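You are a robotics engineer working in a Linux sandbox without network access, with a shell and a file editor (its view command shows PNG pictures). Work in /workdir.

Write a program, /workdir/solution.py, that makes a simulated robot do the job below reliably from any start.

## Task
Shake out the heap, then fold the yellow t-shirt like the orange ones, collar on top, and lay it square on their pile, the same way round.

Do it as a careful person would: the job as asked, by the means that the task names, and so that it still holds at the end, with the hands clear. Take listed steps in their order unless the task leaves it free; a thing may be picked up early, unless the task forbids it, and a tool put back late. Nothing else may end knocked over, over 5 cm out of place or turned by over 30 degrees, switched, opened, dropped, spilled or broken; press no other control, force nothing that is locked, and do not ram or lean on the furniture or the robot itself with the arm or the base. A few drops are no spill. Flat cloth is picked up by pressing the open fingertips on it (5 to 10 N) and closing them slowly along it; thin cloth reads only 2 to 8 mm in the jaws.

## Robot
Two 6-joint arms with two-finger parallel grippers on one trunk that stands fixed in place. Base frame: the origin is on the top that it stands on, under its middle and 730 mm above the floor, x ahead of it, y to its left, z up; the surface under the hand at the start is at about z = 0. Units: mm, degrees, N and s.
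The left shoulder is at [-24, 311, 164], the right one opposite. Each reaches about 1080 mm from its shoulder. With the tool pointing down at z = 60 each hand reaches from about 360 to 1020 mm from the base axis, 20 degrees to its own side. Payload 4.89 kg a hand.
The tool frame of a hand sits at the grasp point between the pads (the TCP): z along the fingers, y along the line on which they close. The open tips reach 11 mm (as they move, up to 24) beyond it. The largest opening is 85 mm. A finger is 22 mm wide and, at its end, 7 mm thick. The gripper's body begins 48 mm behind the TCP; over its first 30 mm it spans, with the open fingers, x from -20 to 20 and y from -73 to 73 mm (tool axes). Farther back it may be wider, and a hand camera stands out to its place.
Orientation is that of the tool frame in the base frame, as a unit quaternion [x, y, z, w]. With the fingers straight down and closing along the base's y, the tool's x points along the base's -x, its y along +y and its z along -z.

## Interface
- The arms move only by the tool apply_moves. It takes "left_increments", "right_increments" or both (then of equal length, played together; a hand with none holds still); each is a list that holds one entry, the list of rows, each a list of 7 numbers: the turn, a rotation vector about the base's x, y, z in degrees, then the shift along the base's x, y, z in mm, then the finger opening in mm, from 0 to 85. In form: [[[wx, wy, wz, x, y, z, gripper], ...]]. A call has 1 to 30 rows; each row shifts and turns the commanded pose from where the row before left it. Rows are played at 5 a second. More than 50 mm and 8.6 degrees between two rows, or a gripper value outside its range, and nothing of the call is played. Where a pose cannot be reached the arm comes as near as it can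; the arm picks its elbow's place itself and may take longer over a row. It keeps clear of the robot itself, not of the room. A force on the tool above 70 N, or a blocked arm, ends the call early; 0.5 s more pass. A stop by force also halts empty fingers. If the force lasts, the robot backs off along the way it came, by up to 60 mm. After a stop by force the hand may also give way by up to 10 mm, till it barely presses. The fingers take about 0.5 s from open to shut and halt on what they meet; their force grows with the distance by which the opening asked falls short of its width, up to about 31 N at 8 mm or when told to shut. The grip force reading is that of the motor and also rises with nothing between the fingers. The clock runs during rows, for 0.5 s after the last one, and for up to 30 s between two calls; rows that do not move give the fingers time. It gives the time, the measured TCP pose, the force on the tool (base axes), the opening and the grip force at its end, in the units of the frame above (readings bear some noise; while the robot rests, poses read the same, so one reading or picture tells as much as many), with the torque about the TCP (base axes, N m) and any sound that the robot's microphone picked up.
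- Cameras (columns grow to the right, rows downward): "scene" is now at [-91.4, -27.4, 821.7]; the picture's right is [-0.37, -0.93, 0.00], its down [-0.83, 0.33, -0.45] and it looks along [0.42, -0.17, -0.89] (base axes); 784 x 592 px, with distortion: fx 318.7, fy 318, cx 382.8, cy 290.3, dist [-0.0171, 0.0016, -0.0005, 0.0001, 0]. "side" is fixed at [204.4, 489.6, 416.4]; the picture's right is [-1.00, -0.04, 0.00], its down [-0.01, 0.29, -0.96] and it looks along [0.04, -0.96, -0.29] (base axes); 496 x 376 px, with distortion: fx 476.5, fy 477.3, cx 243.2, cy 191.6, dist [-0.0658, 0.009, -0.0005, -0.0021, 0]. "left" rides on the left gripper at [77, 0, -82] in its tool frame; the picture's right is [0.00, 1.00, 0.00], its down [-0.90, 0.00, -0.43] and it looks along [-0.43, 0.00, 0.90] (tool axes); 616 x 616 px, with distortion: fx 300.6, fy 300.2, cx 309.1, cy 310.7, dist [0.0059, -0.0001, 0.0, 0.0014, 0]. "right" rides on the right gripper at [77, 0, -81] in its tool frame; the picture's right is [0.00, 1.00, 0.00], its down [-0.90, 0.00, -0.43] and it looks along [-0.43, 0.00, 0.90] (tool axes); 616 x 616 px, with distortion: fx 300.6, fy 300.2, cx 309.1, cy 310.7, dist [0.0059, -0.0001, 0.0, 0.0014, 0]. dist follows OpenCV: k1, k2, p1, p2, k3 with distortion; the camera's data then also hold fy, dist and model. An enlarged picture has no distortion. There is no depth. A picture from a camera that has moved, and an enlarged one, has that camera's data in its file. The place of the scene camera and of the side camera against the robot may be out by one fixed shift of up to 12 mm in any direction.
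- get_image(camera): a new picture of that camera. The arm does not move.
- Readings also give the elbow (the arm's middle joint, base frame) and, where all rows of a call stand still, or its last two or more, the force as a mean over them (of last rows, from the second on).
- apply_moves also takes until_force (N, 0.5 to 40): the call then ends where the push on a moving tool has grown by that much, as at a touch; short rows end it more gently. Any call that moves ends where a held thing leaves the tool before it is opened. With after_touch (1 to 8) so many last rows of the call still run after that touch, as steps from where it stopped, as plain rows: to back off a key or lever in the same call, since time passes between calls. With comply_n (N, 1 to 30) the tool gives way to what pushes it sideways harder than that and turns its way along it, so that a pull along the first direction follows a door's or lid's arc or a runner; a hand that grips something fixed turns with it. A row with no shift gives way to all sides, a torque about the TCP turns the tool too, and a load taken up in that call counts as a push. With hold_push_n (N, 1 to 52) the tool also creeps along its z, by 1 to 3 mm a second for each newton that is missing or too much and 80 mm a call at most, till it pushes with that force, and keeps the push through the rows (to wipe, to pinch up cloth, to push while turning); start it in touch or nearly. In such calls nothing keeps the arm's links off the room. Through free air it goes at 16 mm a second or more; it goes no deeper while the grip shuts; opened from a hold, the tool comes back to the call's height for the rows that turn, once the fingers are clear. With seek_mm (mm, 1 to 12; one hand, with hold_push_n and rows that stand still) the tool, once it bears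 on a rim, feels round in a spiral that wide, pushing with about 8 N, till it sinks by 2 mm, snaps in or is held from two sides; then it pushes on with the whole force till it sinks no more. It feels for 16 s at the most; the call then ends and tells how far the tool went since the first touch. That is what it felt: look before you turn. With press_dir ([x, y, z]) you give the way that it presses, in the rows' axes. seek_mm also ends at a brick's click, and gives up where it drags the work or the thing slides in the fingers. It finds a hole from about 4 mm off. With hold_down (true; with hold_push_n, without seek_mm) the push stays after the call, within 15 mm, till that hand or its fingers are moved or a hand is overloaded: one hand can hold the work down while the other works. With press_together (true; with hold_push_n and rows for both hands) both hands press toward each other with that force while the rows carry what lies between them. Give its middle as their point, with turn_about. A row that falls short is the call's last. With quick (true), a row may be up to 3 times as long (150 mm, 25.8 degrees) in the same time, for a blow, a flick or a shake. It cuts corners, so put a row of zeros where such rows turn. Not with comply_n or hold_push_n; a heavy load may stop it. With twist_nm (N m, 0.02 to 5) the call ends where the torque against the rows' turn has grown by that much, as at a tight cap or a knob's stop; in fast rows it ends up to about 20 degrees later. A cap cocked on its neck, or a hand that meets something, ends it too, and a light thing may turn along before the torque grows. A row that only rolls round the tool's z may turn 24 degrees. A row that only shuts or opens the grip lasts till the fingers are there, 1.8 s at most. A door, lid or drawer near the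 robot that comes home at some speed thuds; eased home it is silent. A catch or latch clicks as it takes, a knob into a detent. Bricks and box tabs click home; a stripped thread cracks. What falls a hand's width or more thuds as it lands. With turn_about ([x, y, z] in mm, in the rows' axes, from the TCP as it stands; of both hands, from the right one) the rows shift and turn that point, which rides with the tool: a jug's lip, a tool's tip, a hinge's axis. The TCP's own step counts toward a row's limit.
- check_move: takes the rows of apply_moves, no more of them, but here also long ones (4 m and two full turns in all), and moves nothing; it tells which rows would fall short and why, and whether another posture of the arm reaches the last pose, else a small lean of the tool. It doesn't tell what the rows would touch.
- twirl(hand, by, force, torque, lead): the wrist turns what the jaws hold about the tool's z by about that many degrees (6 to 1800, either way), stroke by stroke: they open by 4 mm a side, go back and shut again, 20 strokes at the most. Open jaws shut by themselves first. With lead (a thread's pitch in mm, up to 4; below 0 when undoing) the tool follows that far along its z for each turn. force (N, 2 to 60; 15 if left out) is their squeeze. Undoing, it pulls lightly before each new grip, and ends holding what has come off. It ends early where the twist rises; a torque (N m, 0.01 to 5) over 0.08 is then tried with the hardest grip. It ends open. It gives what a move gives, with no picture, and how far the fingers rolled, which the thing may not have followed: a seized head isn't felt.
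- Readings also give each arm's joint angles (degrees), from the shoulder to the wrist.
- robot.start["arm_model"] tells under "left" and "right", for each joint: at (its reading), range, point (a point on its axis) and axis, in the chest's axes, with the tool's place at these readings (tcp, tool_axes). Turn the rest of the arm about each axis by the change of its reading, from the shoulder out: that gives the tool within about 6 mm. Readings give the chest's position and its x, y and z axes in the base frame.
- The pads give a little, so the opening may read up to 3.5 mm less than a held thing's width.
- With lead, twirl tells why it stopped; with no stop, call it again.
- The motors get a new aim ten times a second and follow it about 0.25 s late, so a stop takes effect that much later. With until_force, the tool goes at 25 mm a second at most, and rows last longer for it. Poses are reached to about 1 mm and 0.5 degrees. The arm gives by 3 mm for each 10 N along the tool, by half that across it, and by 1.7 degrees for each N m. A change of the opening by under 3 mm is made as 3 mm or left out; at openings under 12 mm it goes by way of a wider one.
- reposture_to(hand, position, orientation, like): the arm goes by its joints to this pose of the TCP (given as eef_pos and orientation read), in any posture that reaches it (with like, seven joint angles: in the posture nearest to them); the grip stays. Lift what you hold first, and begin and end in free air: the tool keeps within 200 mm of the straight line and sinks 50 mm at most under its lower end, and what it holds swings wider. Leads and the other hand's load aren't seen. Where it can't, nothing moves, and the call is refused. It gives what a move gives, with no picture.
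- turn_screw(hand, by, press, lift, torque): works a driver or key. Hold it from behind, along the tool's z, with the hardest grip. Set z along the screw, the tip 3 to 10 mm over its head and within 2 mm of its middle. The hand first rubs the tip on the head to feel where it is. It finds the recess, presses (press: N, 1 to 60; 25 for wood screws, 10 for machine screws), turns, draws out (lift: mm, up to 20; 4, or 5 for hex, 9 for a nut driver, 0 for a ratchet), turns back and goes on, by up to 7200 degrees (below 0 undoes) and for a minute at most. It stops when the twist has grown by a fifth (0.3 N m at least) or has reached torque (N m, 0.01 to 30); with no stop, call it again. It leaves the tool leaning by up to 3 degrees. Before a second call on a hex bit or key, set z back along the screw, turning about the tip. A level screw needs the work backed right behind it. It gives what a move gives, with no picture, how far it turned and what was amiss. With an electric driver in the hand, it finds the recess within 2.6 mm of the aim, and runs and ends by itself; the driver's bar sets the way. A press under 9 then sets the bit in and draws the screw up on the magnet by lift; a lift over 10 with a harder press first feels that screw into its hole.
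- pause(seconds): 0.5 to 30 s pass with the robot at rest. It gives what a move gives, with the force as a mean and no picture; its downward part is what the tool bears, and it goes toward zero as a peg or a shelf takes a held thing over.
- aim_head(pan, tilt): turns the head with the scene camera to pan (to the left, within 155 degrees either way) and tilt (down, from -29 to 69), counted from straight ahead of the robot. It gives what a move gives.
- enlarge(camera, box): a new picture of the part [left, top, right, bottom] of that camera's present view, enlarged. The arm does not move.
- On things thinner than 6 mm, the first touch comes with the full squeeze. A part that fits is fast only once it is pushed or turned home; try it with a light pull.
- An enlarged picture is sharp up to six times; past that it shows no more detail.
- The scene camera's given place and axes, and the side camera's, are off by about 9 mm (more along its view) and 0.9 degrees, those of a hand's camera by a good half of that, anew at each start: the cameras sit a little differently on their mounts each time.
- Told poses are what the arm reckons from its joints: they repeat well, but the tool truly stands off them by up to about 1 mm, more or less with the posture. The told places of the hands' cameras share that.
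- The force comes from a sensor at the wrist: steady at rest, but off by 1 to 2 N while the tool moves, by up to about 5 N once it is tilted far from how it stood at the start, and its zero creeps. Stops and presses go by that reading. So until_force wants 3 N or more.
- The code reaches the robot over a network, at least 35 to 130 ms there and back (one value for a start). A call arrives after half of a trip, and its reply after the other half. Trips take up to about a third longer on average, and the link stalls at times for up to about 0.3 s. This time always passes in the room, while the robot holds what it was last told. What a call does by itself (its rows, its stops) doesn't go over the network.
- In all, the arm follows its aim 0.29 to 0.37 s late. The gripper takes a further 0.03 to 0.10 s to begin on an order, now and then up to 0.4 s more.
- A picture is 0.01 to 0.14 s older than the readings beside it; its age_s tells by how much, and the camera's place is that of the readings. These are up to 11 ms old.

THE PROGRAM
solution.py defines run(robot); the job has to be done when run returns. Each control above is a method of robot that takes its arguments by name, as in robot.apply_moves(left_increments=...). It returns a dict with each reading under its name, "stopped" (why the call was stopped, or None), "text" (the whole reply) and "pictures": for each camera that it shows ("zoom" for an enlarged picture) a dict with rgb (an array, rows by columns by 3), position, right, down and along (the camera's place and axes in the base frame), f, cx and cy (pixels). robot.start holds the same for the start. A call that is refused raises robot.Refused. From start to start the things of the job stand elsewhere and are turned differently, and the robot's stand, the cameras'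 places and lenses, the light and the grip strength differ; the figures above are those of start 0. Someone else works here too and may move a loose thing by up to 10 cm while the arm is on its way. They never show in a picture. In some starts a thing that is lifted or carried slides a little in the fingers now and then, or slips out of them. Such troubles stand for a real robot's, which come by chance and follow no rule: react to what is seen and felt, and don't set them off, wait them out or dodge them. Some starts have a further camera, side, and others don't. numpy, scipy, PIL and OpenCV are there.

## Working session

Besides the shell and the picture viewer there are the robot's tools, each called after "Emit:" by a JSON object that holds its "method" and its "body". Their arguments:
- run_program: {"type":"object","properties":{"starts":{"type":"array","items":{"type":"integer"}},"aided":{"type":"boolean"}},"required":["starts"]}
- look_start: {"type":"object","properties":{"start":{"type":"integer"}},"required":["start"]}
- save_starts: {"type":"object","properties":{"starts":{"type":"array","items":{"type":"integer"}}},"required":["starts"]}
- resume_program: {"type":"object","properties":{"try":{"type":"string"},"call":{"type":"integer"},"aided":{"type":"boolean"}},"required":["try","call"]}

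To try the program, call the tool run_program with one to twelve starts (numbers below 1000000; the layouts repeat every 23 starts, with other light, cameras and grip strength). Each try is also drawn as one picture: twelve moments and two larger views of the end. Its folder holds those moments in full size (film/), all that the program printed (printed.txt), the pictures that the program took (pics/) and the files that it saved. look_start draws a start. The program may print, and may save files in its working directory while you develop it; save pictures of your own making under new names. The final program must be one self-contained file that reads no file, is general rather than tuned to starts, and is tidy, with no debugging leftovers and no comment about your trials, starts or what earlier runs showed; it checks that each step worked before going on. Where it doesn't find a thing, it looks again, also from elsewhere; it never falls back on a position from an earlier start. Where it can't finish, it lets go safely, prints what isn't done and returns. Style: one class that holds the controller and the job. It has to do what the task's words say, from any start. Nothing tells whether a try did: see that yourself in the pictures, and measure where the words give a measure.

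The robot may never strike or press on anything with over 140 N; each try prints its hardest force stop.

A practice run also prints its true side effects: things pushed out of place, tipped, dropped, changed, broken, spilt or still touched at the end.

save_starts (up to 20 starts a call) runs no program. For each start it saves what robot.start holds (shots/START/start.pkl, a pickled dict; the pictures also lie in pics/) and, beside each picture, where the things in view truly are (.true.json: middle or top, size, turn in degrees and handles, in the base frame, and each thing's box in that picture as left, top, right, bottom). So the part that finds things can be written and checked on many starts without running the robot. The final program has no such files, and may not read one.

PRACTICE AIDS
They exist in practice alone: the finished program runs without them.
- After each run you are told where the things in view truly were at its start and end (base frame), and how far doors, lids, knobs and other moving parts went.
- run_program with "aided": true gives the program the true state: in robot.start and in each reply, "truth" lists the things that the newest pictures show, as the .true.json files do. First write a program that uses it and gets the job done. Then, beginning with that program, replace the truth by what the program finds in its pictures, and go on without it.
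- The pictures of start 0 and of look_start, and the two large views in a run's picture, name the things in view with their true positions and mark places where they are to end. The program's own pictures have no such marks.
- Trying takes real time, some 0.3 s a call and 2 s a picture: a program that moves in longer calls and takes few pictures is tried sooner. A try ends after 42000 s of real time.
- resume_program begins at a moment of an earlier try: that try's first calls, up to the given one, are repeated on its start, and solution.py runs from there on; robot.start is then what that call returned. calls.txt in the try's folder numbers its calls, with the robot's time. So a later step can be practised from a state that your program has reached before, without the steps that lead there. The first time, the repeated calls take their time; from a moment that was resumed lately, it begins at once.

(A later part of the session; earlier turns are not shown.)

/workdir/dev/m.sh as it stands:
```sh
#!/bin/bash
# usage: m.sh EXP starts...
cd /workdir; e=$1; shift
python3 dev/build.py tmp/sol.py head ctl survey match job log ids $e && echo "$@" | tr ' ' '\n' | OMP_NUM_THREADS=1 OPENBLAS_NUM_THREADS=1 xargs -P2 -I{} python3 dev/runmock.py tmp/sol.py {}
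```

```bash
cd /workdir; cat dev/survey.py dev/match.py dev/log.py dev/ids.py dev/e11.py dev/build.py dev/runmock.py
```

```text
    # ---------------------------------------------------------------- the room

    def table_edge(self, pictures, axis, sign, across):
        """Where the wood ends and a wall begins, along a base axis."""
        scores = []
        for picture in pictures:
            logs, known = self.top_view(picture)
            hue = 2.5 * logs[..., 1] - 1.5 * logs[..., 0] - logs[..., 2]
            lane = (self.map_xy[..., 1 - axis] > across[0]) & (self.map_xy[..., 1 - axis] < across[1])
            hue = np.where(known & lane & (hue < 0.4), hue, np.nan)
            step = np.roll(hue, 6 * sign, axis) - np.roll(hue, -6 * sign, axis)
            line = np.roll(logs[..., 1], -5 * sign, axis) - logs[..., 1]
            scores.append(np.clip(step, -0.2, 0.2) + 0.15 * np.clip(line, 0, 0.4))
        scores = np.concatenate(scores, 1 - axis)
        profile = np.nansum(scores, 1 - axis) / np.maximum(np.isfinite(scores).sum(1 - axis), 60)
        places = self.map_xy[:, 0, 0] if axis == 0 else self.map_xy[0, :, 1]
        profile[sign * places < 400] = 0
        if profile.max() < 0.06:
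            raise Trouble("the edge of the table is not in view")
        near = (np.abs(places - places[profile.argmax()]) < 20) & (profile > 0.6 * profile.max())
        return float(np.average(places[near], weights=profile[near]))

    def find_walls(self, pictures):
        self.wall_x = self.table_edge(pictures, 0, 1, (-520, 150))
        self.wall_y = self.table_edge(pictures, 1, -1, (220, self.wall_x - 30))

    def find_pile(self, picture):
        """Middle, heading of the collar end and size (length, width) of the top orange shirt."""
        colours = self.colours(picture, PILE_TOP - 9)
        lit = self.largest(self.morph(colours["orange"], cv2.MORPH_OPEN, 7))
        near = cv2.distanceTransform((~lit).astype(np.uint8), cv2.DIST_L2, 5) * MAP_STEP < 220
        pile = self.largest(lit | self.morph(colours["reddish"], cv2.MORPH_OPEN, 3) & near)
        pile |= self.morph(self.hull(pile), cv2.MORPH_ERODE, 5)
        inside = self.morph(pile, cv2.MORPH_ERODE, 21)
        sun, hills = colours["white"] & inside, colours["green"] & inside
        hidden = self.morph(pile, cv2.MORPH_DILATE, 5) & ~colours["known"]
        if pile.sum() * MAP_STEP ** 2 < 25000 or min(sun.sum(), hills.sum()) < 50 or hidden.sum() > 30:
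            raise Trouble("the pile is not in full view")
        collar = heading(self.map_xy[sun].mean(0) - self.map_xy[hills].mean(0))
        return self.fit_box(pile, collar)

    def fit_box(self, mask, guess):
        """Middle, heading and size of the rectangle that fits a mask's straight sides best."""
        edge = self.outline(mask)
        best = None
        for angle in guess + np.arange(-15, 15.1, 0.5):
            frame = turned(angle)
            local = edge @ frame.T
            low, high = np.percentile(local, [2, 98], axis=0)
            middle, sides, error = (low + high) / 2, np.zeros((2, 2)), 0.0
            for axis in (0, 1):
                straight = np.abs(local[:, 1 - axis] - middle[1 - axis]) < 0.4 * (high - low)[1 - axis]
                for end, half in enumerate((local[:, axis] < middle[axis], local[:, axis] >= middle[axis])):
                    values = np.append(local[straight & half, axis], (low, high)[end][axis])
                    sides[end, axis] = np.median(values)
                    error += np.abs(values - sides[end, axis]).mean()
            if best is None or error < best[0]:
                best = error, sides.mean(0) @ frame, float(wrap(angle)), sides[1] - sides[0]
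        return best[1:]

    def find_other_heap(self, picture):
        blue = self.largest(self.morph(self.colours(picture, 20.0)["blue"] & (self.map_xy[..., 1] < self.wall_y + 1200),
                                       cv2.MORPH_OPEN, 7))
        if blue.sum() * MAP_STEP ** 2 > 8000:
            middle, radius = cv2.minEnclosingCircle(self.outline(blue).astype(np.float32))
            self.obstacles["other heap"] = (np.array(middle), 0.9 * radius, 125.0)

    # ---------------------------------------------------------------- the shirt's pattern

    @staticmethod
    def frame(origin, angle):
        """Origin and the rows across, along of a shirt whose collar points to this heading."""
        return np.asarray(origin, float), np.stack([direction(angle - 90), direction(angle)])

    @staticmethod
    def pattern_outline(spacing=6.0):
        """Points round the flat shirt and their outward normals."""
        corners = np.vstack([PATTERN, PATTERN[-2:0:-1] * [-1, 1]])
        points, normals = [], []
        for a, b in zip(corners, np.roll(corners, -1, 0)):
            count = round(np.linalg.norm(b - a) / spacing)
            points.extend(a + np.outer((np.arange(count) + 0.5) / count, b - a))
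            normals.extend([unit([b[1] - a[1], a[0] - b[0]])] * count)
        return np.array(points), np.array(normals)

    @staticmethod
    def kinks(line, span):
        """Corners of a closed line and the directions in which they point."""
        back, ahead = unit(np.roll(line, span, 0) - line), unit(np.roll(line, -span, 0) - line)
        sharp = (back * ahead).sum(1)
        peaks = (sharp > -0.75) & (sharp == ndimage.maximum_filter1d(sharp, span + 3, mode="wrap"))
        return line[peaks], -unit(back + ahead)[peaks]

    def settle(self, distance, pivot, turn, local, facing, schedule):
        """Slide and turn copies of some pattern points, given as complex numbers, onto the outline nearby."""
        slope = -unit(np.stack(np.gradient(distance), -1)) @ [1, 1j]
        for width, reach in schedule:
            arm = turn * local
            cells = np.rint(self.to_map(np.stack([(pivot + arm).real, (pivot + arm).imag], -1))).astype(int)
            cells = np.clip(cells[..., 1], 0, MAP_SHAPE[0] - 1), np.clip(cells[..., 0], 0, MAP_SHAPE[1] - 1)
            error, normal = distance[cells], turn * facing
            fits = ((slope[cells] * normal.conj()).real > 0.85) * np.exp(-(error / width) ** 2) * (np.abs(local) < reach)
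            rates = np.stack([normal.real, normal.imag, (1j * arm * normal.conj()).real / 100], -1)
            weighted = np.swapaxes(rates * fits[..., None], 1, 2)
            step = -np.linalg.solve(weighted @ rates + 0.3 * np.eye(3), weighted @ error[..., None])
            pivot, turn = pivot + step[:, 0] + 1j * step[:, 1], turn * np.exp(0.01j * step[:, 2])
        return pivot, turn, fits

    def match_pattern(self, shirt):
        """Where the flat shirt's outline runs along most of the outline that is seen, and its sun lies on the one seen."""
        mask = shirt.mask
        inside = mask.astype(np.uint8)
        distance = MAP_STEP * (cv2.distanceTransform(1 - inside, cv2.DIST_L2, 5) - cv2.distanceTransform(inside, cv2.DIST_L2, 5))
        distance = cv2.GaussianBlur(distance, (0, 0), 1.2)
        outline, normals = self.pattern_outline()
        points = outline @ [1, 1j]
        own, own_way = (a @ [1, 1j] for a in self.kinks(outline, 4))
        seen, seen_way = (a @ [1, 1j] for a in self.kinks(self.outline(mask), 11))
        if not len(seen):
            return None
        turn = (seen_way[:, None, None] / own_way[:, None] * np.exp([-0.2j, 0.2j])).reshape(-1, 1)
        local = points - np.tile(np.repeat(own, 2), len(seen))[:, None]
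        pivot, turn, fits = self.settle(distance, np.repeat(seen, 2 * len(own))[:, None], turn, local, normals @ [1, 1j],
                                        ((14, 110), (12, 160), (12, 250), (10, 600), (8, 600), (7, 600), (7, 600)))
        origin = pivot + turn * (local[:, :1] - points[0])
        cloth = (self.map_xy[::8, ::8][mask[::8, ::8]] @ [1, 1j] - origin) / turn
        across, along = np.abs(cloth.real), cloth.imag
        covered = ((along > -10) & (along < 495 - 0.5 * np.maximum(across - 70, 0))
                   & (across < np.where(along > 260, 285, 185))).mean(1)
        scores = 6 * fits @ np.where(outline[:, 1] > 255, 1.3, 0.7) + 500 * (covered - 1)
        if shirt.sun is not None:
            scores += 250 * np.exp(-np.abs((shirt.sun @ [1, 1j] - origin) / turn - 1j * SUN)[:, 0] ** 2 / 50 ** 2)
        best = scores.argmax()
        return dict(frame=self.frame([origin[best, 0].real, origin[best, 0].imag], np.angle(turn[best, 0], deg=True) + 90),
                    score=scores[best], points=outline, normals=normals, fits=fits[best] > 0.3, distance=distance)

    def refit(self, match, place, low, high):
        """Where a place of the pattern lies by the outline within a box alone: the frame there, and how well it fits."""
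        origin, axes = match["frame"]
        part = self.within(match, low, high)
        steps = np.array([-20.0, 0.0, 20.0])
        start = (origin + place @ axes) @ [1, 1j]
        pivot = (start + steps[:, None] + 1j * steps).reshape(-1, 1)
        pivot, turn, fits = self.settle(match["distance"], pivot, np.full_like(pivot, axes[0] @ [1, 1j]),
                                        (match["points"][part] - place) @ [1, 1j], match["normals"][part] @ [1, 1j],
                                        [(width, 600) for width in (16, 12, 10, 8, 6, 6, 6)])
        best = np.argmax(fits.mean(1) - np.abs(pivot[:, 0] - start) / 250)
        return self.frame([pivot[best, 0].real, pivot[best, 0].imag], np.angle(turn[best, 0], deg=True) + 90), fits[best].mean()

    @staticmethod
    def within(match, low, high):
        return ((match["points"] >= np.minimum(low, high)) & (match["points"] <= np.maximum(low, high))).all(1)

    def find_tips(self, mask):
        """Points of the outline that stick out: (place, way out, the share of a disc round it that is cloth)."""
        disc = cv2.getStructuringElement(cv2.MORPH_ELLIPSE, (31, 31)).astype(np.float32)
        edge, cloth = self.outline(mask), self.map_xy[mask]
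        cols, rows = np.rint(self.to_map(edge)).astype(int).T
        fills = cv2.filter2D(mask.astype(np.float32), -1, disc / disc.sum())[rows, cols]
        fills = ndimage.gaussian_filter1d(fills, 1.5, mode="wrap")
        peaks = (fills < 0.39) & (fills == ndimage.minimum_filter1d(fills, 31, mode="wrap"))
        return [(tip, unit(tip - cloth[np.linalg.norm(cloth - tip, axis=1) < 45].mean(0)), fill)
                for tip, fill in zip(edge[peaks], fills[peaks])]

    def find_corner(self, mask, match, kind, side):
        """The tip that sticks out where a corner of the pattern belongs: (place, way out, how sure), or None."""
        origin, axes = match["frame"]
        corner, outward = np.multiply(CORNERS[kind], [side, 1])
        seen = max(match["fits"][self.within(match, corner - 90, corner + 90)].mean(), 0.6)
        tips = [(tip, out, seen - np.linalg.norm(tip - origin - corner @ axes) / 260 - 0.15 * (1 - out @ (outward @ axes)))
                for tip, out, _ in self.find_tips(mask)]
        return max((tip for tip in tips if tip[2] > 0.1), key=lambda tip: tip[2], default=None)

import time, traceback, json
class Logged(ShirtFolder):
    z_depth=2.; taper=20.; widen=12.; off_shoulder=11.; off_hem=4.; strip_slack=22.; waist_inset=42.; pile_lead=55.; end_shift=-2.; waist_shift=3.; inward=5.; lay_speed=200.; sink=18.; redo_until=0.
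    def note(self,*a):
        with open('log.txt','a') as f: print(*[np.round(x,2).tolist() if isinstance(x,(np.ndarray,float,np.floating)) else x for x in a],file=f)
    n=0
    def call(self,name,**k):
        t=time.time(); r=super().call(name,**k); self.n+=1
        o={a:b for a,b in k.items() if 'increments' not in a and a!='quick'}
        rows=[len(b[0]) for a,b in k.items() if 'increments' in a][:1]
        text=[l for l in r.get('text','').split('\n') if l and not l.startswith(('left','right','clock','chest','head pan','truth'))]
        self.note(f"#{self.n} t={r.get('clock')} real={time.time()-t:.0f} {name} {rows} {o}", 'STOP '+str(r['stopped']) if r.get('stopped') else '', ' | '.join(text)[:400] if name=='apply_moves' else '')
        if name=='apply_moves':
            for h in HANDS:
                if h+'_increments' in k: self.note('     ',h,self.pose(h).round().astype(int).tolist(),'F',self.force(h),'gap',self.gap(h))
        if r.get('truth') and name=='get_image':
            self.note('   truth',json.dumps([{a:b for a,b in t.items() if a!='box'} for t in r['truth'] if 'shirt' in t['name']],separators=(',',':')))
        return r
    def check_gaps(self,hand,gaps,rows):
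        if gaps.min()<5:
            i=gaps.argmin(); k=int(np.argmin([p[i].min() for p in self.parts])); name=(['joint','wallx','wally','table','self','mast']+list(self.obstacles)+['arm'])[k]; j=int(self.parts[k][i].argmin())
            self.note('      tight',hand,round(float(gaps.min())),name,divmod(j,18) if name=='arm' else divmod(j,10) if name=='self' else j,'row',int(i),'of',len(rows),rows[i].round().astype(int).tolist())
        super().check_gaps(hand,gaps,rows)
    plans=[]
    def plan(self,routes):
        p=super().plan(routes); self.plans.append({h:(p[h][:,:6] if h in p else self.pose(h)[None]).round(1).tolist() for h in HANDS}); return p
    def match_pattern(self,mask):
        m=super().match_pattern(mask)
        if m: self.note('match',round(m['score']),m['frame'][0].round(),round(heading(m['frame'][1][1]),1))
        return m
    def pinch(self,grasps,*a,**k):
        self.note('pinch',{h:g.place.round().tolist() for h,g in grasps.items()}); super().pinch(grasps,*a,**k)
    def hang(self,*a):
        r=super().hang(*a); self.note('span',r); return r
    def find_pile(self,p):
        r=super().find_pile(p); self.note('pile',*r); return r
    def align_camera(self,h,p):
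        super().align_camera(h,p); self.note('camera',h,self.camera_error[h])
    def shake_and_string_out(self):
        r=super().shake_and_string_out(); self.note('trailing',*r); return r
for _n in ('shake_out','spread','fold_sides','stack','set_down','check_pile'):
    def _w(self,*a,_n=_n): self.note('==',_n,self.state['clock']); return getattr(ShirtFolder,_n)(self,*a)
    setattr(Logged,_n,_w)
IDS={0: (388.5, 381.1, 319), 1: (387.7, 350.8, 352), 2: (561.1, 366.7, 396), 3: (385.8, 510.5, 357), 4: (386.6, 340.1, 380), 5: (475.2, 357.1, 326), 6: (388.0, 424.3, 412), 7: (558.3, 405.9, 362), 8: (560.0, 379.4, 317), 9: (560.8, 485.1, 315), 10: (474.3, 414.7, 347), 11: (473.6, 468.6, 319), 12: (560.7, 330.0, 349), 13: (474.5, 461.6, 317), 14: (386.4, 329.0, 326), 15: (561.0, 474.0, 315), 16: (388.6, 340.4, 380), 17: (474.7, 381.3, 352), 18: (387.2, 309.4, 333), 19: (474.6, 337.3, 370), 20: (385.3, 453.9, 375), 21: (470.9, 440.0, 356), 22: (557.0, 455.9, 315), 23: (474.0, 334.5, 384), 24: (388.2, 374.9, 364), 25: (559.4, 346.2, 344)}
def start_id(st):
    k=(st["left_eef_pos"][0],st["right_eef_pos"][0],round(st["pictures"]["scene"]["f"]))
    return min(IDS,key=lambda i:sum(abs(a-b) for a,b in zip(IDS[i],k)))

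class Enough(Exception): pass
class Exp(Logged):
    redo_until=190.
    def pic(self,c): return self.call('get_image',camera=c)['pictures'][c]
    def views(self):
        self.pic('scene')
        if 'side' in self.robot.start['pictures']: self.pic('side')
    def shake_out(self,*a):
        if self.state['clock']>215: raise Enough()
        super().shake_out(*a)
    def spread(self,*a):
        if self.state['clock']>290: raise Enough()
        super().spread(*a)
    def hang(self,m,h):
        r=super().hang(m,h)
        if h!=560: self.pic('scene')
        return r
    def carry(self,path,tilts=None):
        super().carry(path,tilts)
        if tilts: self.views()
    def set_down(self):
        self.views(); super().set_down()
def run(robot):
    f=Exp(robot)
    try:
        f.run(); print('end',f.state['clock'])
    except Exception as e:
        f.note(traceback.format_exc()); print('FAIL',f.state.get('clock'),repr(e)[:100])
    json.dump(f.plans,open('plans.json','w')); f.plans.clear()
import sys
parts=sys.argv[2:]
open(sys.argv[1],'w').write(''.join(open(f'/workdir/dev/{p}.py').read() for p in parts))
import sys,os,importlib.util,time
sys.path[:0]=['/workdir/dev','/workdir/tmp']
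from mock import Mock
spec=importlib.util.spec_from_file_location('sol',sys.argv[1]); m=importlib.util.module_from_spec(spec); spec.loader.exec_module(m)
for a in sys.argv[2:]:
    s,_,seed=a.partition(':'); out=f'/workdir/tmp/mock{s}'; r=Mock(int(s),out,seed=int(seed or 0)); os.chdir(out)
    if os.path.exists('log.txt'): os.remove('log.txt')
    t=time.time(); print(a,end=' '); m.run(r); print('   real',round(time.time()-t),'clock',round(r.clock))
```

```bash
cd /workdir; cat dev/mock.py; cat dev/layouts.json | head -c 2500
```

```text
"""Rough local stand-in for the robot: PBD single-sheet cloth, flat-shaded pictures. Only for catching bugs."""
import numpy as np, cv2, pickle, json, time, os, math
from scipy.spatial.transform import Rotation as Rot
import sys; sys.path.insert(0,'/workdir/tmp')
from geo import project, ray
HALF=[(0,0),(168,0),(175,286),(216,266),(279,352),(220,400),(156,436),(74,468),(60,481),(0,471)]
POLY=np.array(HALF+[(-a,b) for a,b in HALF[::-1][1:-1]],np.float32)
class Refused(Exception): pass
class Cloth:
    def __init__(s,h=22.):
        from scipy.spatial import Delaunay
        pts=[]
        for a,b in zip(POLY,np.roll(POLY,-1,0)):
            n=max(1,round(np.linalg.norm(b-a)/h)); pts+=[a+(b-a)*i/n for i in range(n)]
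        for j,v in enumerate(np.arange(0,500,h*.866)):
            for u in np.arange(-300,300,h)+h/2*(j%2):
                if cv2.pointPolygonTest(POLY,(float(u),float(v)),True)>h*.55: pts.append((u,v))
        s.uv=np.array(pts,float); T=Delaunay(s.uv).simplices
        ar=lambda t:(s.uv[t[1]]-s.uv[t[0]])[0]*(s.uv[t[2]]-s.uv[t[0]])[1]-(s.uv[t[1]]-s.uv[t[0]])[1]*(s.uv[t[2]]-s.uv[t[0]])[0]
        s.T=np.array([t if ar(t)>0 else t[::-1] for t in T if cv2.pointPolygonTest(POLY,tuple(map(float,s.uv[t].mean(0))),True)>1])
        E={}
        for t in s.T:
            for i in range(3): E.setdefault(tuple(sorted((t[i],t[(i+1)%3]))),[]).append(t[(i+2)%3])
        s.E=np.array(list(E)); s.L=np.linalg.norm(s.uv[s.E[:,0]]-s.uv[s.E[:,1]],axis=1)
        import scipy.sparse as sp
        n=len(s.uv); m=len(s.E)
        s.D=sp.csr_matrix((np.r_[np.ones(m),-np.ones(m)],(np.r_[np.arange(m),np.arange(m)],np.r_[s.E[:,0],s.E[:,1]])),shape=(m,n))
        r=[];c=[];v=[];k=0
        for e,o in E.items():
            if len(o)==2:
                ids=[*e,*o]; w=np.linalg.svd(np.vstack([s.uv[ids].T-s.uv[ids].mean(0)[:,None],np.ones(4)]))[2][-1]
                r+=[k]*4;c+=ids;v+=list(w);k+=1
        B=sp.csr_matrix((v,(r,c)),shape=(k,n)); s.K=(B.T@B).tocsr()
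        s.mu=0.7; s.damp=0.975; s.dt=1/100; s.ks=60.; s.kb=0.25; s.pins={}; s.fac={}
        s.key=[int(np.argmin(np.linalg.norm(s.uv-p,axis=1))) for p in [(-168,0),(168,0),(-279,352),(279,352),(0,471)]]
        s.layer=np.zeros(n); s.t=0
    def solver(s,ids):
        import scipy.sparse as sp, scipy.sparse.linalg as sl
        k=tuple(ids)
        if k not in s.fac:
            d=np.ones(len(s.uv)); d[list(ids)]+=300
            s.fac={k:sl.splu((sp.diags(d)+s.ks*s.D.T@s.D+s.kb*s.K).tocsc())}
        return s.fac[k]
    def step(s,targets,floor,wx,wy):
        s.t+=s.dt; x0=s.x; s.v*=s.damp; s.v[:,2]-=9810*s.dt
        y=x0+s.v*s.dt; ids=[i for h in s.pins for i in s.pins[h][0]]; S=s.solver(ids); x=y.copy(); f=floor(x0)+2
        ext=np.zeros_like(x) if not hasattr(s,'ext') else s.ext
        for it in range(6):
            d=s.D@x; d*=(s.L/np.maximum(np.linalg.norm(d,axis=1),1e-6))[:,None]
            rhs=y+s.ks*(s.D.T@d)+ext
            for h,(I,off) in s.pins.items(): rhs[I]+=300*(targets[h]+off)
            x=S.solve(rhs)
            ext[:,2]=np.maximum(ext[:,2]+(f-x[:,2]),0)
            t=ext[:,:2]-(x-x0)[:,:2]; n=np.linalg.norm(t,axis=1); ext[:,:2]=t*np.minimum(1,s.mu*ext[:,2]/np.maximum(n,1e-9))[:,None]
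        s.ext=ext; x[:,0]=np.minimum(x[:,0],wx-2); x[:,1]=np.maximum(x[:,1],wy+2); x[:,2]=np.maximum(x[:,2],f-3)
        s.v=(x-x0)/s.dt; s.x=x; up=x[:,2]>f+12; s.layer[up]=s.t
class Mock:
    Refused=Refused
    def __init__(s,start,out=None,aided=True,seed=0,slips=()):
        s.out=out; s.aided=aided; s.n=0; s.rng=np.random.default_rng(seed+start); s.slips=list(slips)
        if out: os.makedirs(out,exist_ok=True); os.system(f'rm -f {out}/*.png')
        s.start=pickle.load(open(f'/workdir/shots/{start}/start.pkl','rb')); st=s.start
        s.L=json.load(open('/workdir/dev/layouts.json'))[str(start%23)]
        s.wx,s.wy=s.L['wall']; s.p={};s.R={};s.g={};s.mount={}; s.clock=0.
        for h in('left','right'):
            s.p[h]=np.array(st[h+'_eef_pos']); s.R[h]=Rot.from_quat(st[h+'_orientation']).as_matrix(); s.g[h]=85.
            c=st['pictures'][h]; s.mount[h]={k:s.R[h].T@(c[k]-(s.p[h] if k=='position' else 0)) for k in('position','right','down','along')}
        c=s.c=Cloth(); hc=np.array(s.L['heap']); a=s.rng.uniform(0,6.28)
        q=(c.uv-[0,235])@np.array([[np.cos(a),np.sin(a)],[-np.sin(a),np.cos(a)]])
        c.x=np.c_[q*0.38+hc,45+40*np.sin(q[:,0]/22)*np.cos(q[:,1]/25)]; c.v=np.zeros_like(c.x); s.asleep=True; s.rest=0
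        s.F={h:np.zeros(3) for h in s.p}
        if aided: s.start['truth']=s.truth()
    def floor(s,x):
        px,py,a=s.L['pile']; a=np.radians(a); d=x[:,:2]-[px,py]; u=d@[np.cos(a),np.sin(a)]; v=d@[-np.sin(a),np.cos(a)]
        return 47*np.clip(np.minimum(135-abs(u),120-abs(v))/14,0,1)
    def truth(s):
        c=s.c; k=c.x[c.key].round().tolist(); px,py,a=s.L['pile']
        return [dict(name='yellow t-shirt',centre=c.x.mean(0).round().tolist(),own_corners=k[:4],neck=k[4],lies_open=0.5),dict(name='folded orange t-shirt',centre=[px,py,37],yaw=a-90,size=[215,244,21])]
    def tip(s,h): return s.p[h]+24*s.R[h][:,2]
    def read(s,stopped=None):
        r=dict(stopped=stopped,text='',clock=round(s.clock,1),pictures={})
        for h in s.p:
            r[h+'_eef_pos']=s.p[h].round(1).tolist(); r[h+'_orientation']=Rot.from_matrix(s.R[h]).as_quat().round(3).tolist(); r[h+'_force']=s.F[h].tolist()
            r[h+'_finger_gap']=max(s.g[h],3.5) if h in s.c.pins else s.g[h]; r[h+'_grasp_force']=20. if s.g[h]<1 else 0.
        return r
    def sim(s,T,a=None):
        c=s.c; b={h:s.tip(h) for h in s.p}; a=a or b; n=round(T/c.dt); s.clock+=T
        if c.pins: s.asleep=False; s.rest=0
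        if s.asleep: return
        for i in range(n): c.step({h:a[h]+(b[h]-a[h])*(i+1)/n for h in b},s.floor,s.wx,s.wy)
        s.rest+=T
        if s.rest>1.2: s.asleep=True; c.v*=0
    def apply_moves(s,left_increments=None,right_increments=None,quick=False,until_force=None,hold_push_n=None,press_dir=None,**kw):
        rows={h:np.array(r[0],float) for h,r in(('left',left_increments),('right',right_increments)) if r is not None}
        n={len(r) for r in rows.values()}; k=3 if quick else 1
        assert len(n)==1 and 1<=max(n)<=30 and not(quick and hold_push_n)
        for r in rows.values():
            assert np.isfinite(r).all()
            if np.linalg.norm(r[:,:3],axis=1).max()>8.6*k or np.linalg.norm(r[:,3:6],axis=1).max()>50*k or r[:,6].min()<0 or r[:,6].max()>85: raise Refused('row too long')
        stopped=None; c=s.c
        for i in range(max(n)):
            a={h:s.tip(h) for h in s.p}; T=0.2
            for h,r in rows.items():
                s.p[h]=s.p[h]+r[i,3:6]; R=Rot.from_rotvec(r[i,:3],degrees=True).as_matrix(); s.R[h]=R@s.R[h]
                if h in c.pins: c.pins[h]=(c.pins[h][0],c.pins[h][1]@R.T)
                if hold_push_n: s.p[h][2]-=np.clip(s.tip(h)[2]-s.floor(s.tip(h)[None])[0]-2,0,4)
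                if until_force: T=max(T,np.linalg.norm(r[i,3:6])/25)
                if r[i,6]<1 and s.g[h]>=1:
                    t=s.tip(h); d=c.x-t; I=np.where((np.hypot(d[:,0],d[:,1])<21)&(d[:,2]>-(25 if t[2]<100 else 10))&(d[:,2]<60))[0]
                    if len(I): c.pins[h]=(I,d[I]*[1,1,0])
                if r[i,6]>8: c.pins.pop(h,None)
                if not r[i,:6].any() and r[i,6]!=s.g[h]: T=0.5
                s.g[h]=r[i,6]
            s.sim(T,a)
            if s.slips and s.clock>s.slips[0] and c.pins and c.x[:,2].max()>150:
                s.slips.pop(0); c.pins.pop(list(c.pins)[0]); stopped='the held thing left the tool'; break
            if until_force and len(c.pins)==2:
                (I,o),(J,p)=c.pins['left'],c.pins['right']
                if (np.linalg.norm(c.x[I][:,None]-c.x[J],axis=-1)-np.linalg.norm(c.uv[I][:,None]-c.uv[J],axis=-1)).max()>4: stopped='touch'; break
        s.sim(0.5); s.n+=1
        return s.read(stopped)
    def pause(s,seconds): s.sim(seconds); s.n+=1; return s.read()
    def aim_head(s,pan,tilt): s.sim(1.); s.n+=1; return s.read()
    def check_move(s,**k): return s.read()
    def render(s,cam):
        p=dict(s.start['pictures'][cam])
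        if cam in s.p:
            for k,v in s.mount[cam].items(): p[k]=s.R[cam]@v+(s.p[cam] if k=='position' else 0)
        H,W=p['rgb'].shape[:2]; im=np.zeros((H,W,3),np.uint8); im[:]=(150,130,100)
        def poly(P,col,sub=1):
            P=np.array(P,float)
            if sub>1: P=np.vstack([a+(b-a)*np.arange(sub)[:,None]/sub for a,b in zip(P,np.roll(P,-1,0))])
            q=P-p['position']; z=q@p['along']; P=P[z>0.35*np.linalg.norm(q,axis=1)]
            if len(P)>2: cv2.fillPoly(im,[(project(p,P)*8).astype(np.int32)],col,shift=3)
        for i in range(8):
            for j in range(12):
                x0,y0=s.wx-93.75*i,s.wy+100*j; poly([(x0,y0,0),(x0-94,y0,0),(x0-94,y0+100,0),(x0,y0+100,0)],(125,92,72))
        px,py,a=s.L['pile']; a=np.radians(a); M=np.array([[np.cos(a),np.sin(a)],[-np.sin(a),np.cos(a)]])
        def pp(P,z,col): poly(np.c_[np.array(P)@M+[px,py],np.full(len(P),z)],col,6)
        box=lambda a,b:[(a,b),(a,-b),(-a,-b),(-a,b)]; circ=lambda x,y,r:[(x+r*np.cos(t),y+r*np.sin(t)) for t in np.arange(0,6.28,.4)]
        pp(box(150,125),6,(215,215,215))
        for z in(10,20,30,40): pp(box(115,103),z,(205,125,78))
        pp(circ(-10,0,30),45,(240,238,235)); pp([(-20,0),(-90,55),(-90,-55)],45,(85,112,90))
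        for z,r in((0,125),(60,90),(110,40)): poly([(*q,z) for q in circ(s.wx-148,s.wy+993,r)],(70,90,130))
        c=s.c; X=c.x[c.T]; nrm=np.cross(X[:,1]-X[:,0],X[:,2]-X[:,0]); front=((p['position']-X[:,0])*nrm).sum(1)>0
        fl=s.floor(c.x); order=np.argsort(np.maximum((c.x[:,2]-fl)[c.T].mean(1),12)*1e3+c.layer[c.T].mean(1))
        U=(project(p,c.x)*8).astype(np.int32); ok=((c.x-p['position'])@p['along']>30)[c.T].all(1); m=c.uv[c.T].mean(1)
        for t in order:
            if not ok[t]: continue
            col=(190,160,72)
            if front[t]:
                if np.hypot(m[t,0],m[t,1]-338)<30: col=(240,238,235)
                elif 267<m[t,1]<335-abs(m[t,0])*1.15: col=(85,112,90)
            cv2.fillConvexPoly(im,U[c.T[t]],col,shift=3)
        for h in s.p:
            for k in np.arange(8,260,14):
                for side in(-1,1):
                    q=s.tip(h)-s.R[h][:,2]*(k+(10 if s.g[h]>70 else 0))+s.R[h][:,1]*side*((s.g[h]/2+5) if k<90 else 15); z=(q-p['position'])@p['along']
                    if z>45: cv2.circle(im,tuple(project(p,q).astype(int).tolist()),int(p['f']*(9 if k<100 else 30)/z),(35,34,33),-1)
        p['rgb']=np.clip(im+s.rng.normal(0,2,im.shape),0,255).astype(np.uint8); return p
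    def get_image(s,camera):
        p=s.render(camera); s.n+=1; s.clock+=0.1; r=s.read(); r['pictures']={camera:p}
        if s.aided: r['truth']=s.truth()
        if s.out: cv2.imwrite(f'{s.out}/{s.n:03d}_{camera}.png',p['rgb'][:,:,::-1])
        return r
    def enlarge(s,camera,box):
        r=s.get_image(camera); r['pictures']={'zoom':r['pictures'][camera]}; return r
{"0": {"wall": [650.0, -660.0], "heap": [283.0, -137.0], "type": "A", "pile": [248.0, 127.0, 2.0]}, "1": {"wall": [500.0, -710.0], "heap": [113.0, -169.0], "type": "B", "pile": [65, 215, -2]}, "2": {"wall": [650.0, -660.0], "heap": [263.0, -119.0], "type": "B", "pile": [274.0, 109.0, 2.0]}, "3": {"wall": [650.0, -660.0], "heap": [263.0, -119.0], "type": "B", "pile": [232.0, 190.0, 0.0]}, "4": {"wall": [500.0, -710.0], "heap": [113.0, -169.0], "type": "B", "pile": [60, 200, 0]}, "5": {"wall": [650.0, -660.0], "heap": [283.0, -137.0], "type": "A", "pile": [241.0, 142.0, 8.0]}, "6": {"wall": [650.0, -660.0], "heap": [283.0, -137.0], "type": "A", "pile": [193, 220, 0]}, "7": {"wall": [650.0, -660.0], "heap": [263.0, -119.0], "type": "B", "pile": [207, 169, 3]}, "8": {"wall": [650.0, -660.0], "heap": [263.0, -119.0], "type": "B", "pile": [230.0, 216.0, -4.0]}, "9": {"wall": [650.0, -660.0], "heap": [283.0, -137.0], "type": "A", "pile": [226, 205, 15]}, "10": {"wall": [650.0, -660.0], "heap": [283.0, -137.0], "type": "A", "pile": [244.0, 128.0, 0.0]}, "11": {"wall": [600.0, -710.0], "heap": [233.0, -187.0], "type": "A", "pile": [135, 210, 3]}, "12": {"wall": [650.0, -660.0], "heap": [283.0, -137.0], "type": "A", "pile": [237, 152, 2]}, "13": {"wall": [600.0, -610.0], "heap": [233.0, -87.0], "type": "A", "pile": [160, 215, 3]}, "14": {"wall": [650.0, -660.0], "heap": [283.0, -137.0], "type": "A", "pile": [267.0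, 136.0, -1.0]}, "15": {"wall": [650.0, -660.0], "heap": [283.0, -137.0], "type": "A", "pile": [217, 193, 3]}, "16": {"wall": [650.0, -660.0], "heap": [283.0, -137.0], "type": "A", "pile": [225.0, 174.0, 1.0]}, "17": {"wall": [650.0, -660.0], "heap": [263.0, -119.0], "type": "B", "pile": [236.0, 183.0, -6.0]}, "18": {"wall": [600.0, -710.0], "heap": [213.0, -169.0], "type": "B", "pile": [140, 210, 0]}, "19": {"wall": [600.0, -710.0], "heap": [233.0, -187.0], "type": "A", "pile": [140, 210, 0]}, "20": {"wall": [650.0, -660.0], "heap": [263.0, -119.0], "type": "B", "pile": [218.0, 207.0, 4.0]}, "21": {"wall": [600.0, -610.0], "heap": [213.0, -69.0], "type": "B", "pile": [160, 215, 0]}, "22": {"wall": [650.0, -610.0], "heap": [283.0, -87.0], "type": "A", "pile": [219.0, 180.0, 9.0]}}
```

```bash
cd /workdir; time bash dev/m.sh e11 0 1 4 11 13 19 2>&1 | tail -30
```

```text
1 FAIL 252.5 Enough()
   real 22 clock 252
0 FAIL 256.7 Enough()
   real 23 clock 257
4 FAIL 263.1 Enough()
   real 24 clock 263
11 FAIL 291.0 Enough()
   real 28 clock 291
13 FAIL 257.7 Enough()
   real 24 clock 258
19 FAIL 297.0 Enough()
   real 29 clock 297
real	1m21.364s
user	2m26.327s
sys	0m4.209s
```

```bash
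cd /workdir; for s in 0 1 4 11 13 19; do echo "--- $s"; grep -E "^(==|TROUBLE|trailing|hold|box|packet|span|match|face|      tight)" tmp/mock$s/log.txt | cut -c1-150 | head -40; done
```

```text
--- 0
match 208 [554.0, 143.0] -159.2
== shake_out 12.0
trailing [474.0, -70.0] [-0.59, 0.81] 459.04
trailing [542.0, -36.0] [-0.35, 0.94] 492.46
trailing [378.0, -56.0] [-0.67, 0.74] 489.76
trailing [578.0, -68.0] [-0.19, 0.98] 464.4
trailing [422.0, -46.0] [-0.2, 0.98] 489.57
== spread 85.8
span 494.77
match 876 [706.0, -54.0] -140.4
hold (False, -1) False
== spread 101.1
span 332.8
face 1 0.83 0.1
match 968 [477.0, -64.0] -99.9
hold (False, -1) True
== spread 116.2
span 381.12
face -1 0.93 0.0
match 1062 [306.0, -29.0] -75.3
hold (False, -1) True
== spread 132.7
span 358.22
face -1 1.0 0.0
match 1199 [372.0, -50.0] -80.3
hold (True, -1) True
== fold_sides 148.4
span 429.1
match 360 [390.0, -499.0] 57.3
== shake_out 158.2
trailing [608.0, -122.0] [0.99, 0.15] 416.95
trailing [562.0, -70.0] [0.67, 0.74] 460.46
trailing [584.0, -82.0] [0.63, 0.77] 451.58
trailing [610.0, -124.0] [0.99, 0.13] 415.51
trailing [372.0, -112.0] [-0.66, 0.75] 438.01
trailing [426.0, -100.0] [-0.51, 0.86] 435.8
== spread 247.2
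span 431.14
match 418 [606.0, -427.0] 81.6
--- 1
match 236 [275.0, 160.0] -137.7
== shake_out 12.4
TROUBLE the right hand holds no cloth
== set_down 18.2
match 225 [-78.0, 148.0] -34.5
== shake_out 21.5
      tight right -3 wally 13 row 2 of 7 [94, -242, 250, -14, 14, -22, 55]
trailing [406.0, -636.0] [0.37, -0.93] 71.23
trailing [420.0, -106.0] [0.89, 0.46] 477.08
trailing [422.0, -168.0] [0.59, 0.81] 415.98
trailing [418.0, -164.0] [0.59, 0.8] 419.39
trailing [374.0, -132.0] [-0.03, 1.0] 447.75
trailing [266.0, -140.0] [-0.31, 0.95] 450.16
== spread 111.1
span 450.9
match 570 [551.0, -14.0] -133.2
hold (False, -1) False
== spread 125.6
span 324.61
face 1 0.72 0.08
match 583 [34.0, -185.0] -15.3
== shake_out 135.1
trailing [218.0, -162.0] [-0.8, 0.6] 441.89
trailing [288.0, -92.0] [0.03, 1.0] 493.36
trailing [418.0, -94.0] [0.34, 0.94] 488.81
trailing [264.0, -130.0] [-0.57, 0.82] 460.36
trailing [418.0, -110.0] [0.53, 0.85] 472.97
== spread 209.7
span 490.09
match 586 [669.0, -326.0] 135.1
hold (False, 1) True
      tight right -5 wally 13 row 4 of 9 [251, -223, 223, -12, 46, -7, 55]
== spread 225.0
span 340.17
face 1 0.78 0.11
match 898 [319.0, 46.0] -99.4
hold (True, -1) True
== fold_sides 241.9
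span 412.83
box [295.0, -157.5] -90.0 [379.0, 174.0] [[18.0, 12.0], [73.0, 22.0]] [93.04, 39.12]
--- 4
match 250 [284.0, 153.0] -146.9
== shake_out 12.6
trailing [426.0, -138.0] [0.61, 0.79] 461.38
trailing [422.0, -172.0] [0.46, 0.89] 427.23
trailing [368.0, -104.0] [-0.59, 0.81] 491.49
trailing [310.0, -90.0] [-0.26, 0.97] 508.75
== spread 72.3
span 488.7
match 586 [670.0, -65.0] -148.7
== shake_out 81.4
trailing [216.0, -220.0] [-0.95, 0.32] 404.6
trailing [428.0, -214.0] [0.78, 0.63] 386.5
trailing [428.0, -188.0] [0.78, 0.63] 412.09
trailing [428.0, -160.0] [0.73, 0.68] 439.8
trailing [428.0, -142.0] [0.64, 0.77] 457.73
trailing [428.0, -94.0] [0.73, 0.68] 505.22
== spread 169.4
span 501.57
match 758 [574.0, -369.0] 139.6
== shake_out 178.9
trailing [408.0, -118.0] [0.15, 0.99] 479.28
trailing [440.0, -126.0] [0.17, 0.99] 475.26
trailing [308.0, -168.0] [0.06, 1.0] 431.5
trailing [378.0, -150.0] [0.25, 0.97] 445.68
trailing [504.0, -124.0] [0.5, 0.87] 491.11
== spread 253.4
span 482.33
match 358 [656.0, -140.0] -158.4
--- 11
match 254 [546.0, 46.0] -169.1
== shake_out 12.4
trailing [516.0, -346.0] [0.95, 0.31] 253.78
trailing [570.0, -158.0] [0.57, 0.82] 449.24
trailing [596.0, -132.0] [0.61, 0.79] 481.31
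trailing [516.0, -186.0] [0.06, 1.0] 411.08
trailing [532.0, -134.0] [-0.02, 1.0] 464.88
== spread 85.6
span 445.99
match 227 [882.0, -138.0] -166.5
== shake_out 95.1
trailing [412.0, -82.0] [-0.43, 0.9] 512.67
== spread 111.3
span 522.5
match 741 [684.0, -375.0] 138.9
hold (False, 1) False
== spread 127.2
span 383.52
face -1 0.93 0.0
match 440 [173.0, -22.0] -54.7
hold (False, -1) True
== spread 144.1
span 393.62
face -1 0.85 0.0
match 1050 [342.0, 34.0] -88.4
hold (True, 1) True
== fold_sides 165.7
span 419.3
match 324 [275.0, 39.0] -93.9
== shake_out 175.9
trailing [426.0, -122.0] [0.57, 0.82] 471.82
trailing [450.0, -172.0] [-0.9, 0.43] 420.87
trailing [392.0, -194.0] [-0.76, 0.65] 404.07
trailing [320.0, -152.0] [-0.55, 0.83] 461.6
trailing [548.0, -88.0] [0.5, 0.86] 512.95
== spread 250.0
span 495.01
match 880 [656.0, -405.0] 134.8
hold (False, 1) True
== spread 265.1
--- 13
match 257 [537.0, 108.0] -176.2
== shake_out 12.4
trailing [524.0, -34.0] [0.78, 0.63] 457.05
trailing [354.0, -98.0] [-0.85, 0.53] 401.44
trailing [522.0, -110.0] [0.77, 0.64] 381.72
trailing [460.0, -94.0] [0.4, 0.92] 392.06
trailing [522.0, -102.0] [0.71, 0.71] 389.57
trailing [468.0, -12.0] [-0.35, 0.94] 474.17
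== spread 100.7
span 477.7
match 737 [673.0, 56.0] -122.6
hold (False, -1) True
== spread 115.4
span 374.0
face -1 0.93 0.0
match 1054 [337.0, 37.0] -81.4
hold (True, -1) True
== fold_sides 130.9
span 432.64
box [364.26, -196.86] -92.5 [467.68, 182.44] [[3.04, 22.59], [5.35, 18.07]] [49.31, 27.56]
match 363 [397.0, 40.0] -92.8
== shake_out 140.7
trailing [354.0, -52.0] [-0.64, 0.77] 446.04
trailing [502.0, -60.0] [0.45, 0.89] 428.46
trailing [524.0, -38.0] [0.84, 0.54] 453.01
trailing [246.0, -194.0] [-0.99, 0.16] 360.17
trailing [458.0, -14.0] [0.1, 1.0] 472.07
== spread 216.0
span 491.51
match 837 [678.0, -278.0] 145.0
hold (False, 1) False
== spread 231.7
span 329.63
face -1 1.0 0.0
match 924 [266.0, 65.0] -73.8
hold (False, 1) True
== spread 248.2
span 293.19
face 1 0.84 0.1
match 1009 [399.0, 51.0] -96.8
--- 19
match 209 [-144.0, -250.0] 34.1
== shake_out 12.4
trailing [550.0, -164.0] [0.9, 0.43] 417.58
trailing [356.0, -70.0] [0.04, 1.0] 512.09
== spread 43.3
span 509.8
match 408 [692.0, 19.0] -133.2
hold (False, -1) True
== spread 58.4
span 322.62
face -1 0.97 0.0
match 626 [279.0, 71.0] -63.8
hold (False, -1) True
== spread 73.9
span 368.55
face -1 0.87 0.0
match 1088 [341.0, 35.0] -82.2
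hold (True, -1) True
== fold_sides 89.0
span 421.12
match 369 [391.0, 48.0] -92.1
== shake_out 98.8
trailing [596.0, -114.0] [0.65, 0.76] 477.68
trailing [438.0, -124.0] [-0.58, 0.81] 447.97
trailing [428.0, -118.0] [0.06, 1.0] 454.64
trailing [594.0, -144.0] [0.71, 0.7] 448.43
trailing [596.0, -162.0] [0.87, 0.49] 431.99
trailing [382.0, -142.0] [-0.66, 0.75] 436.42
== spread 187.9
span 442.5
match 608 [674.0, -420.0] 115.5
== shake_out 197.6
trailing [372.0, -80.0] [-0.28, 0.96] 499.19
trailing [498.0, -106.0] [0.55, 0.83] 467.14
trailing [468.0, -80.0] [-0.19, 0.98] 491.7
trailing [522.0, -206.0] [0.73, 0.68] 371.0
trailing [576.0, -246.0] [0.94, 0.34] 346.02
trailing [412.0, -128.0] [-0.37, 0.93] 446.05
== spread 287.7
span 429.7
```

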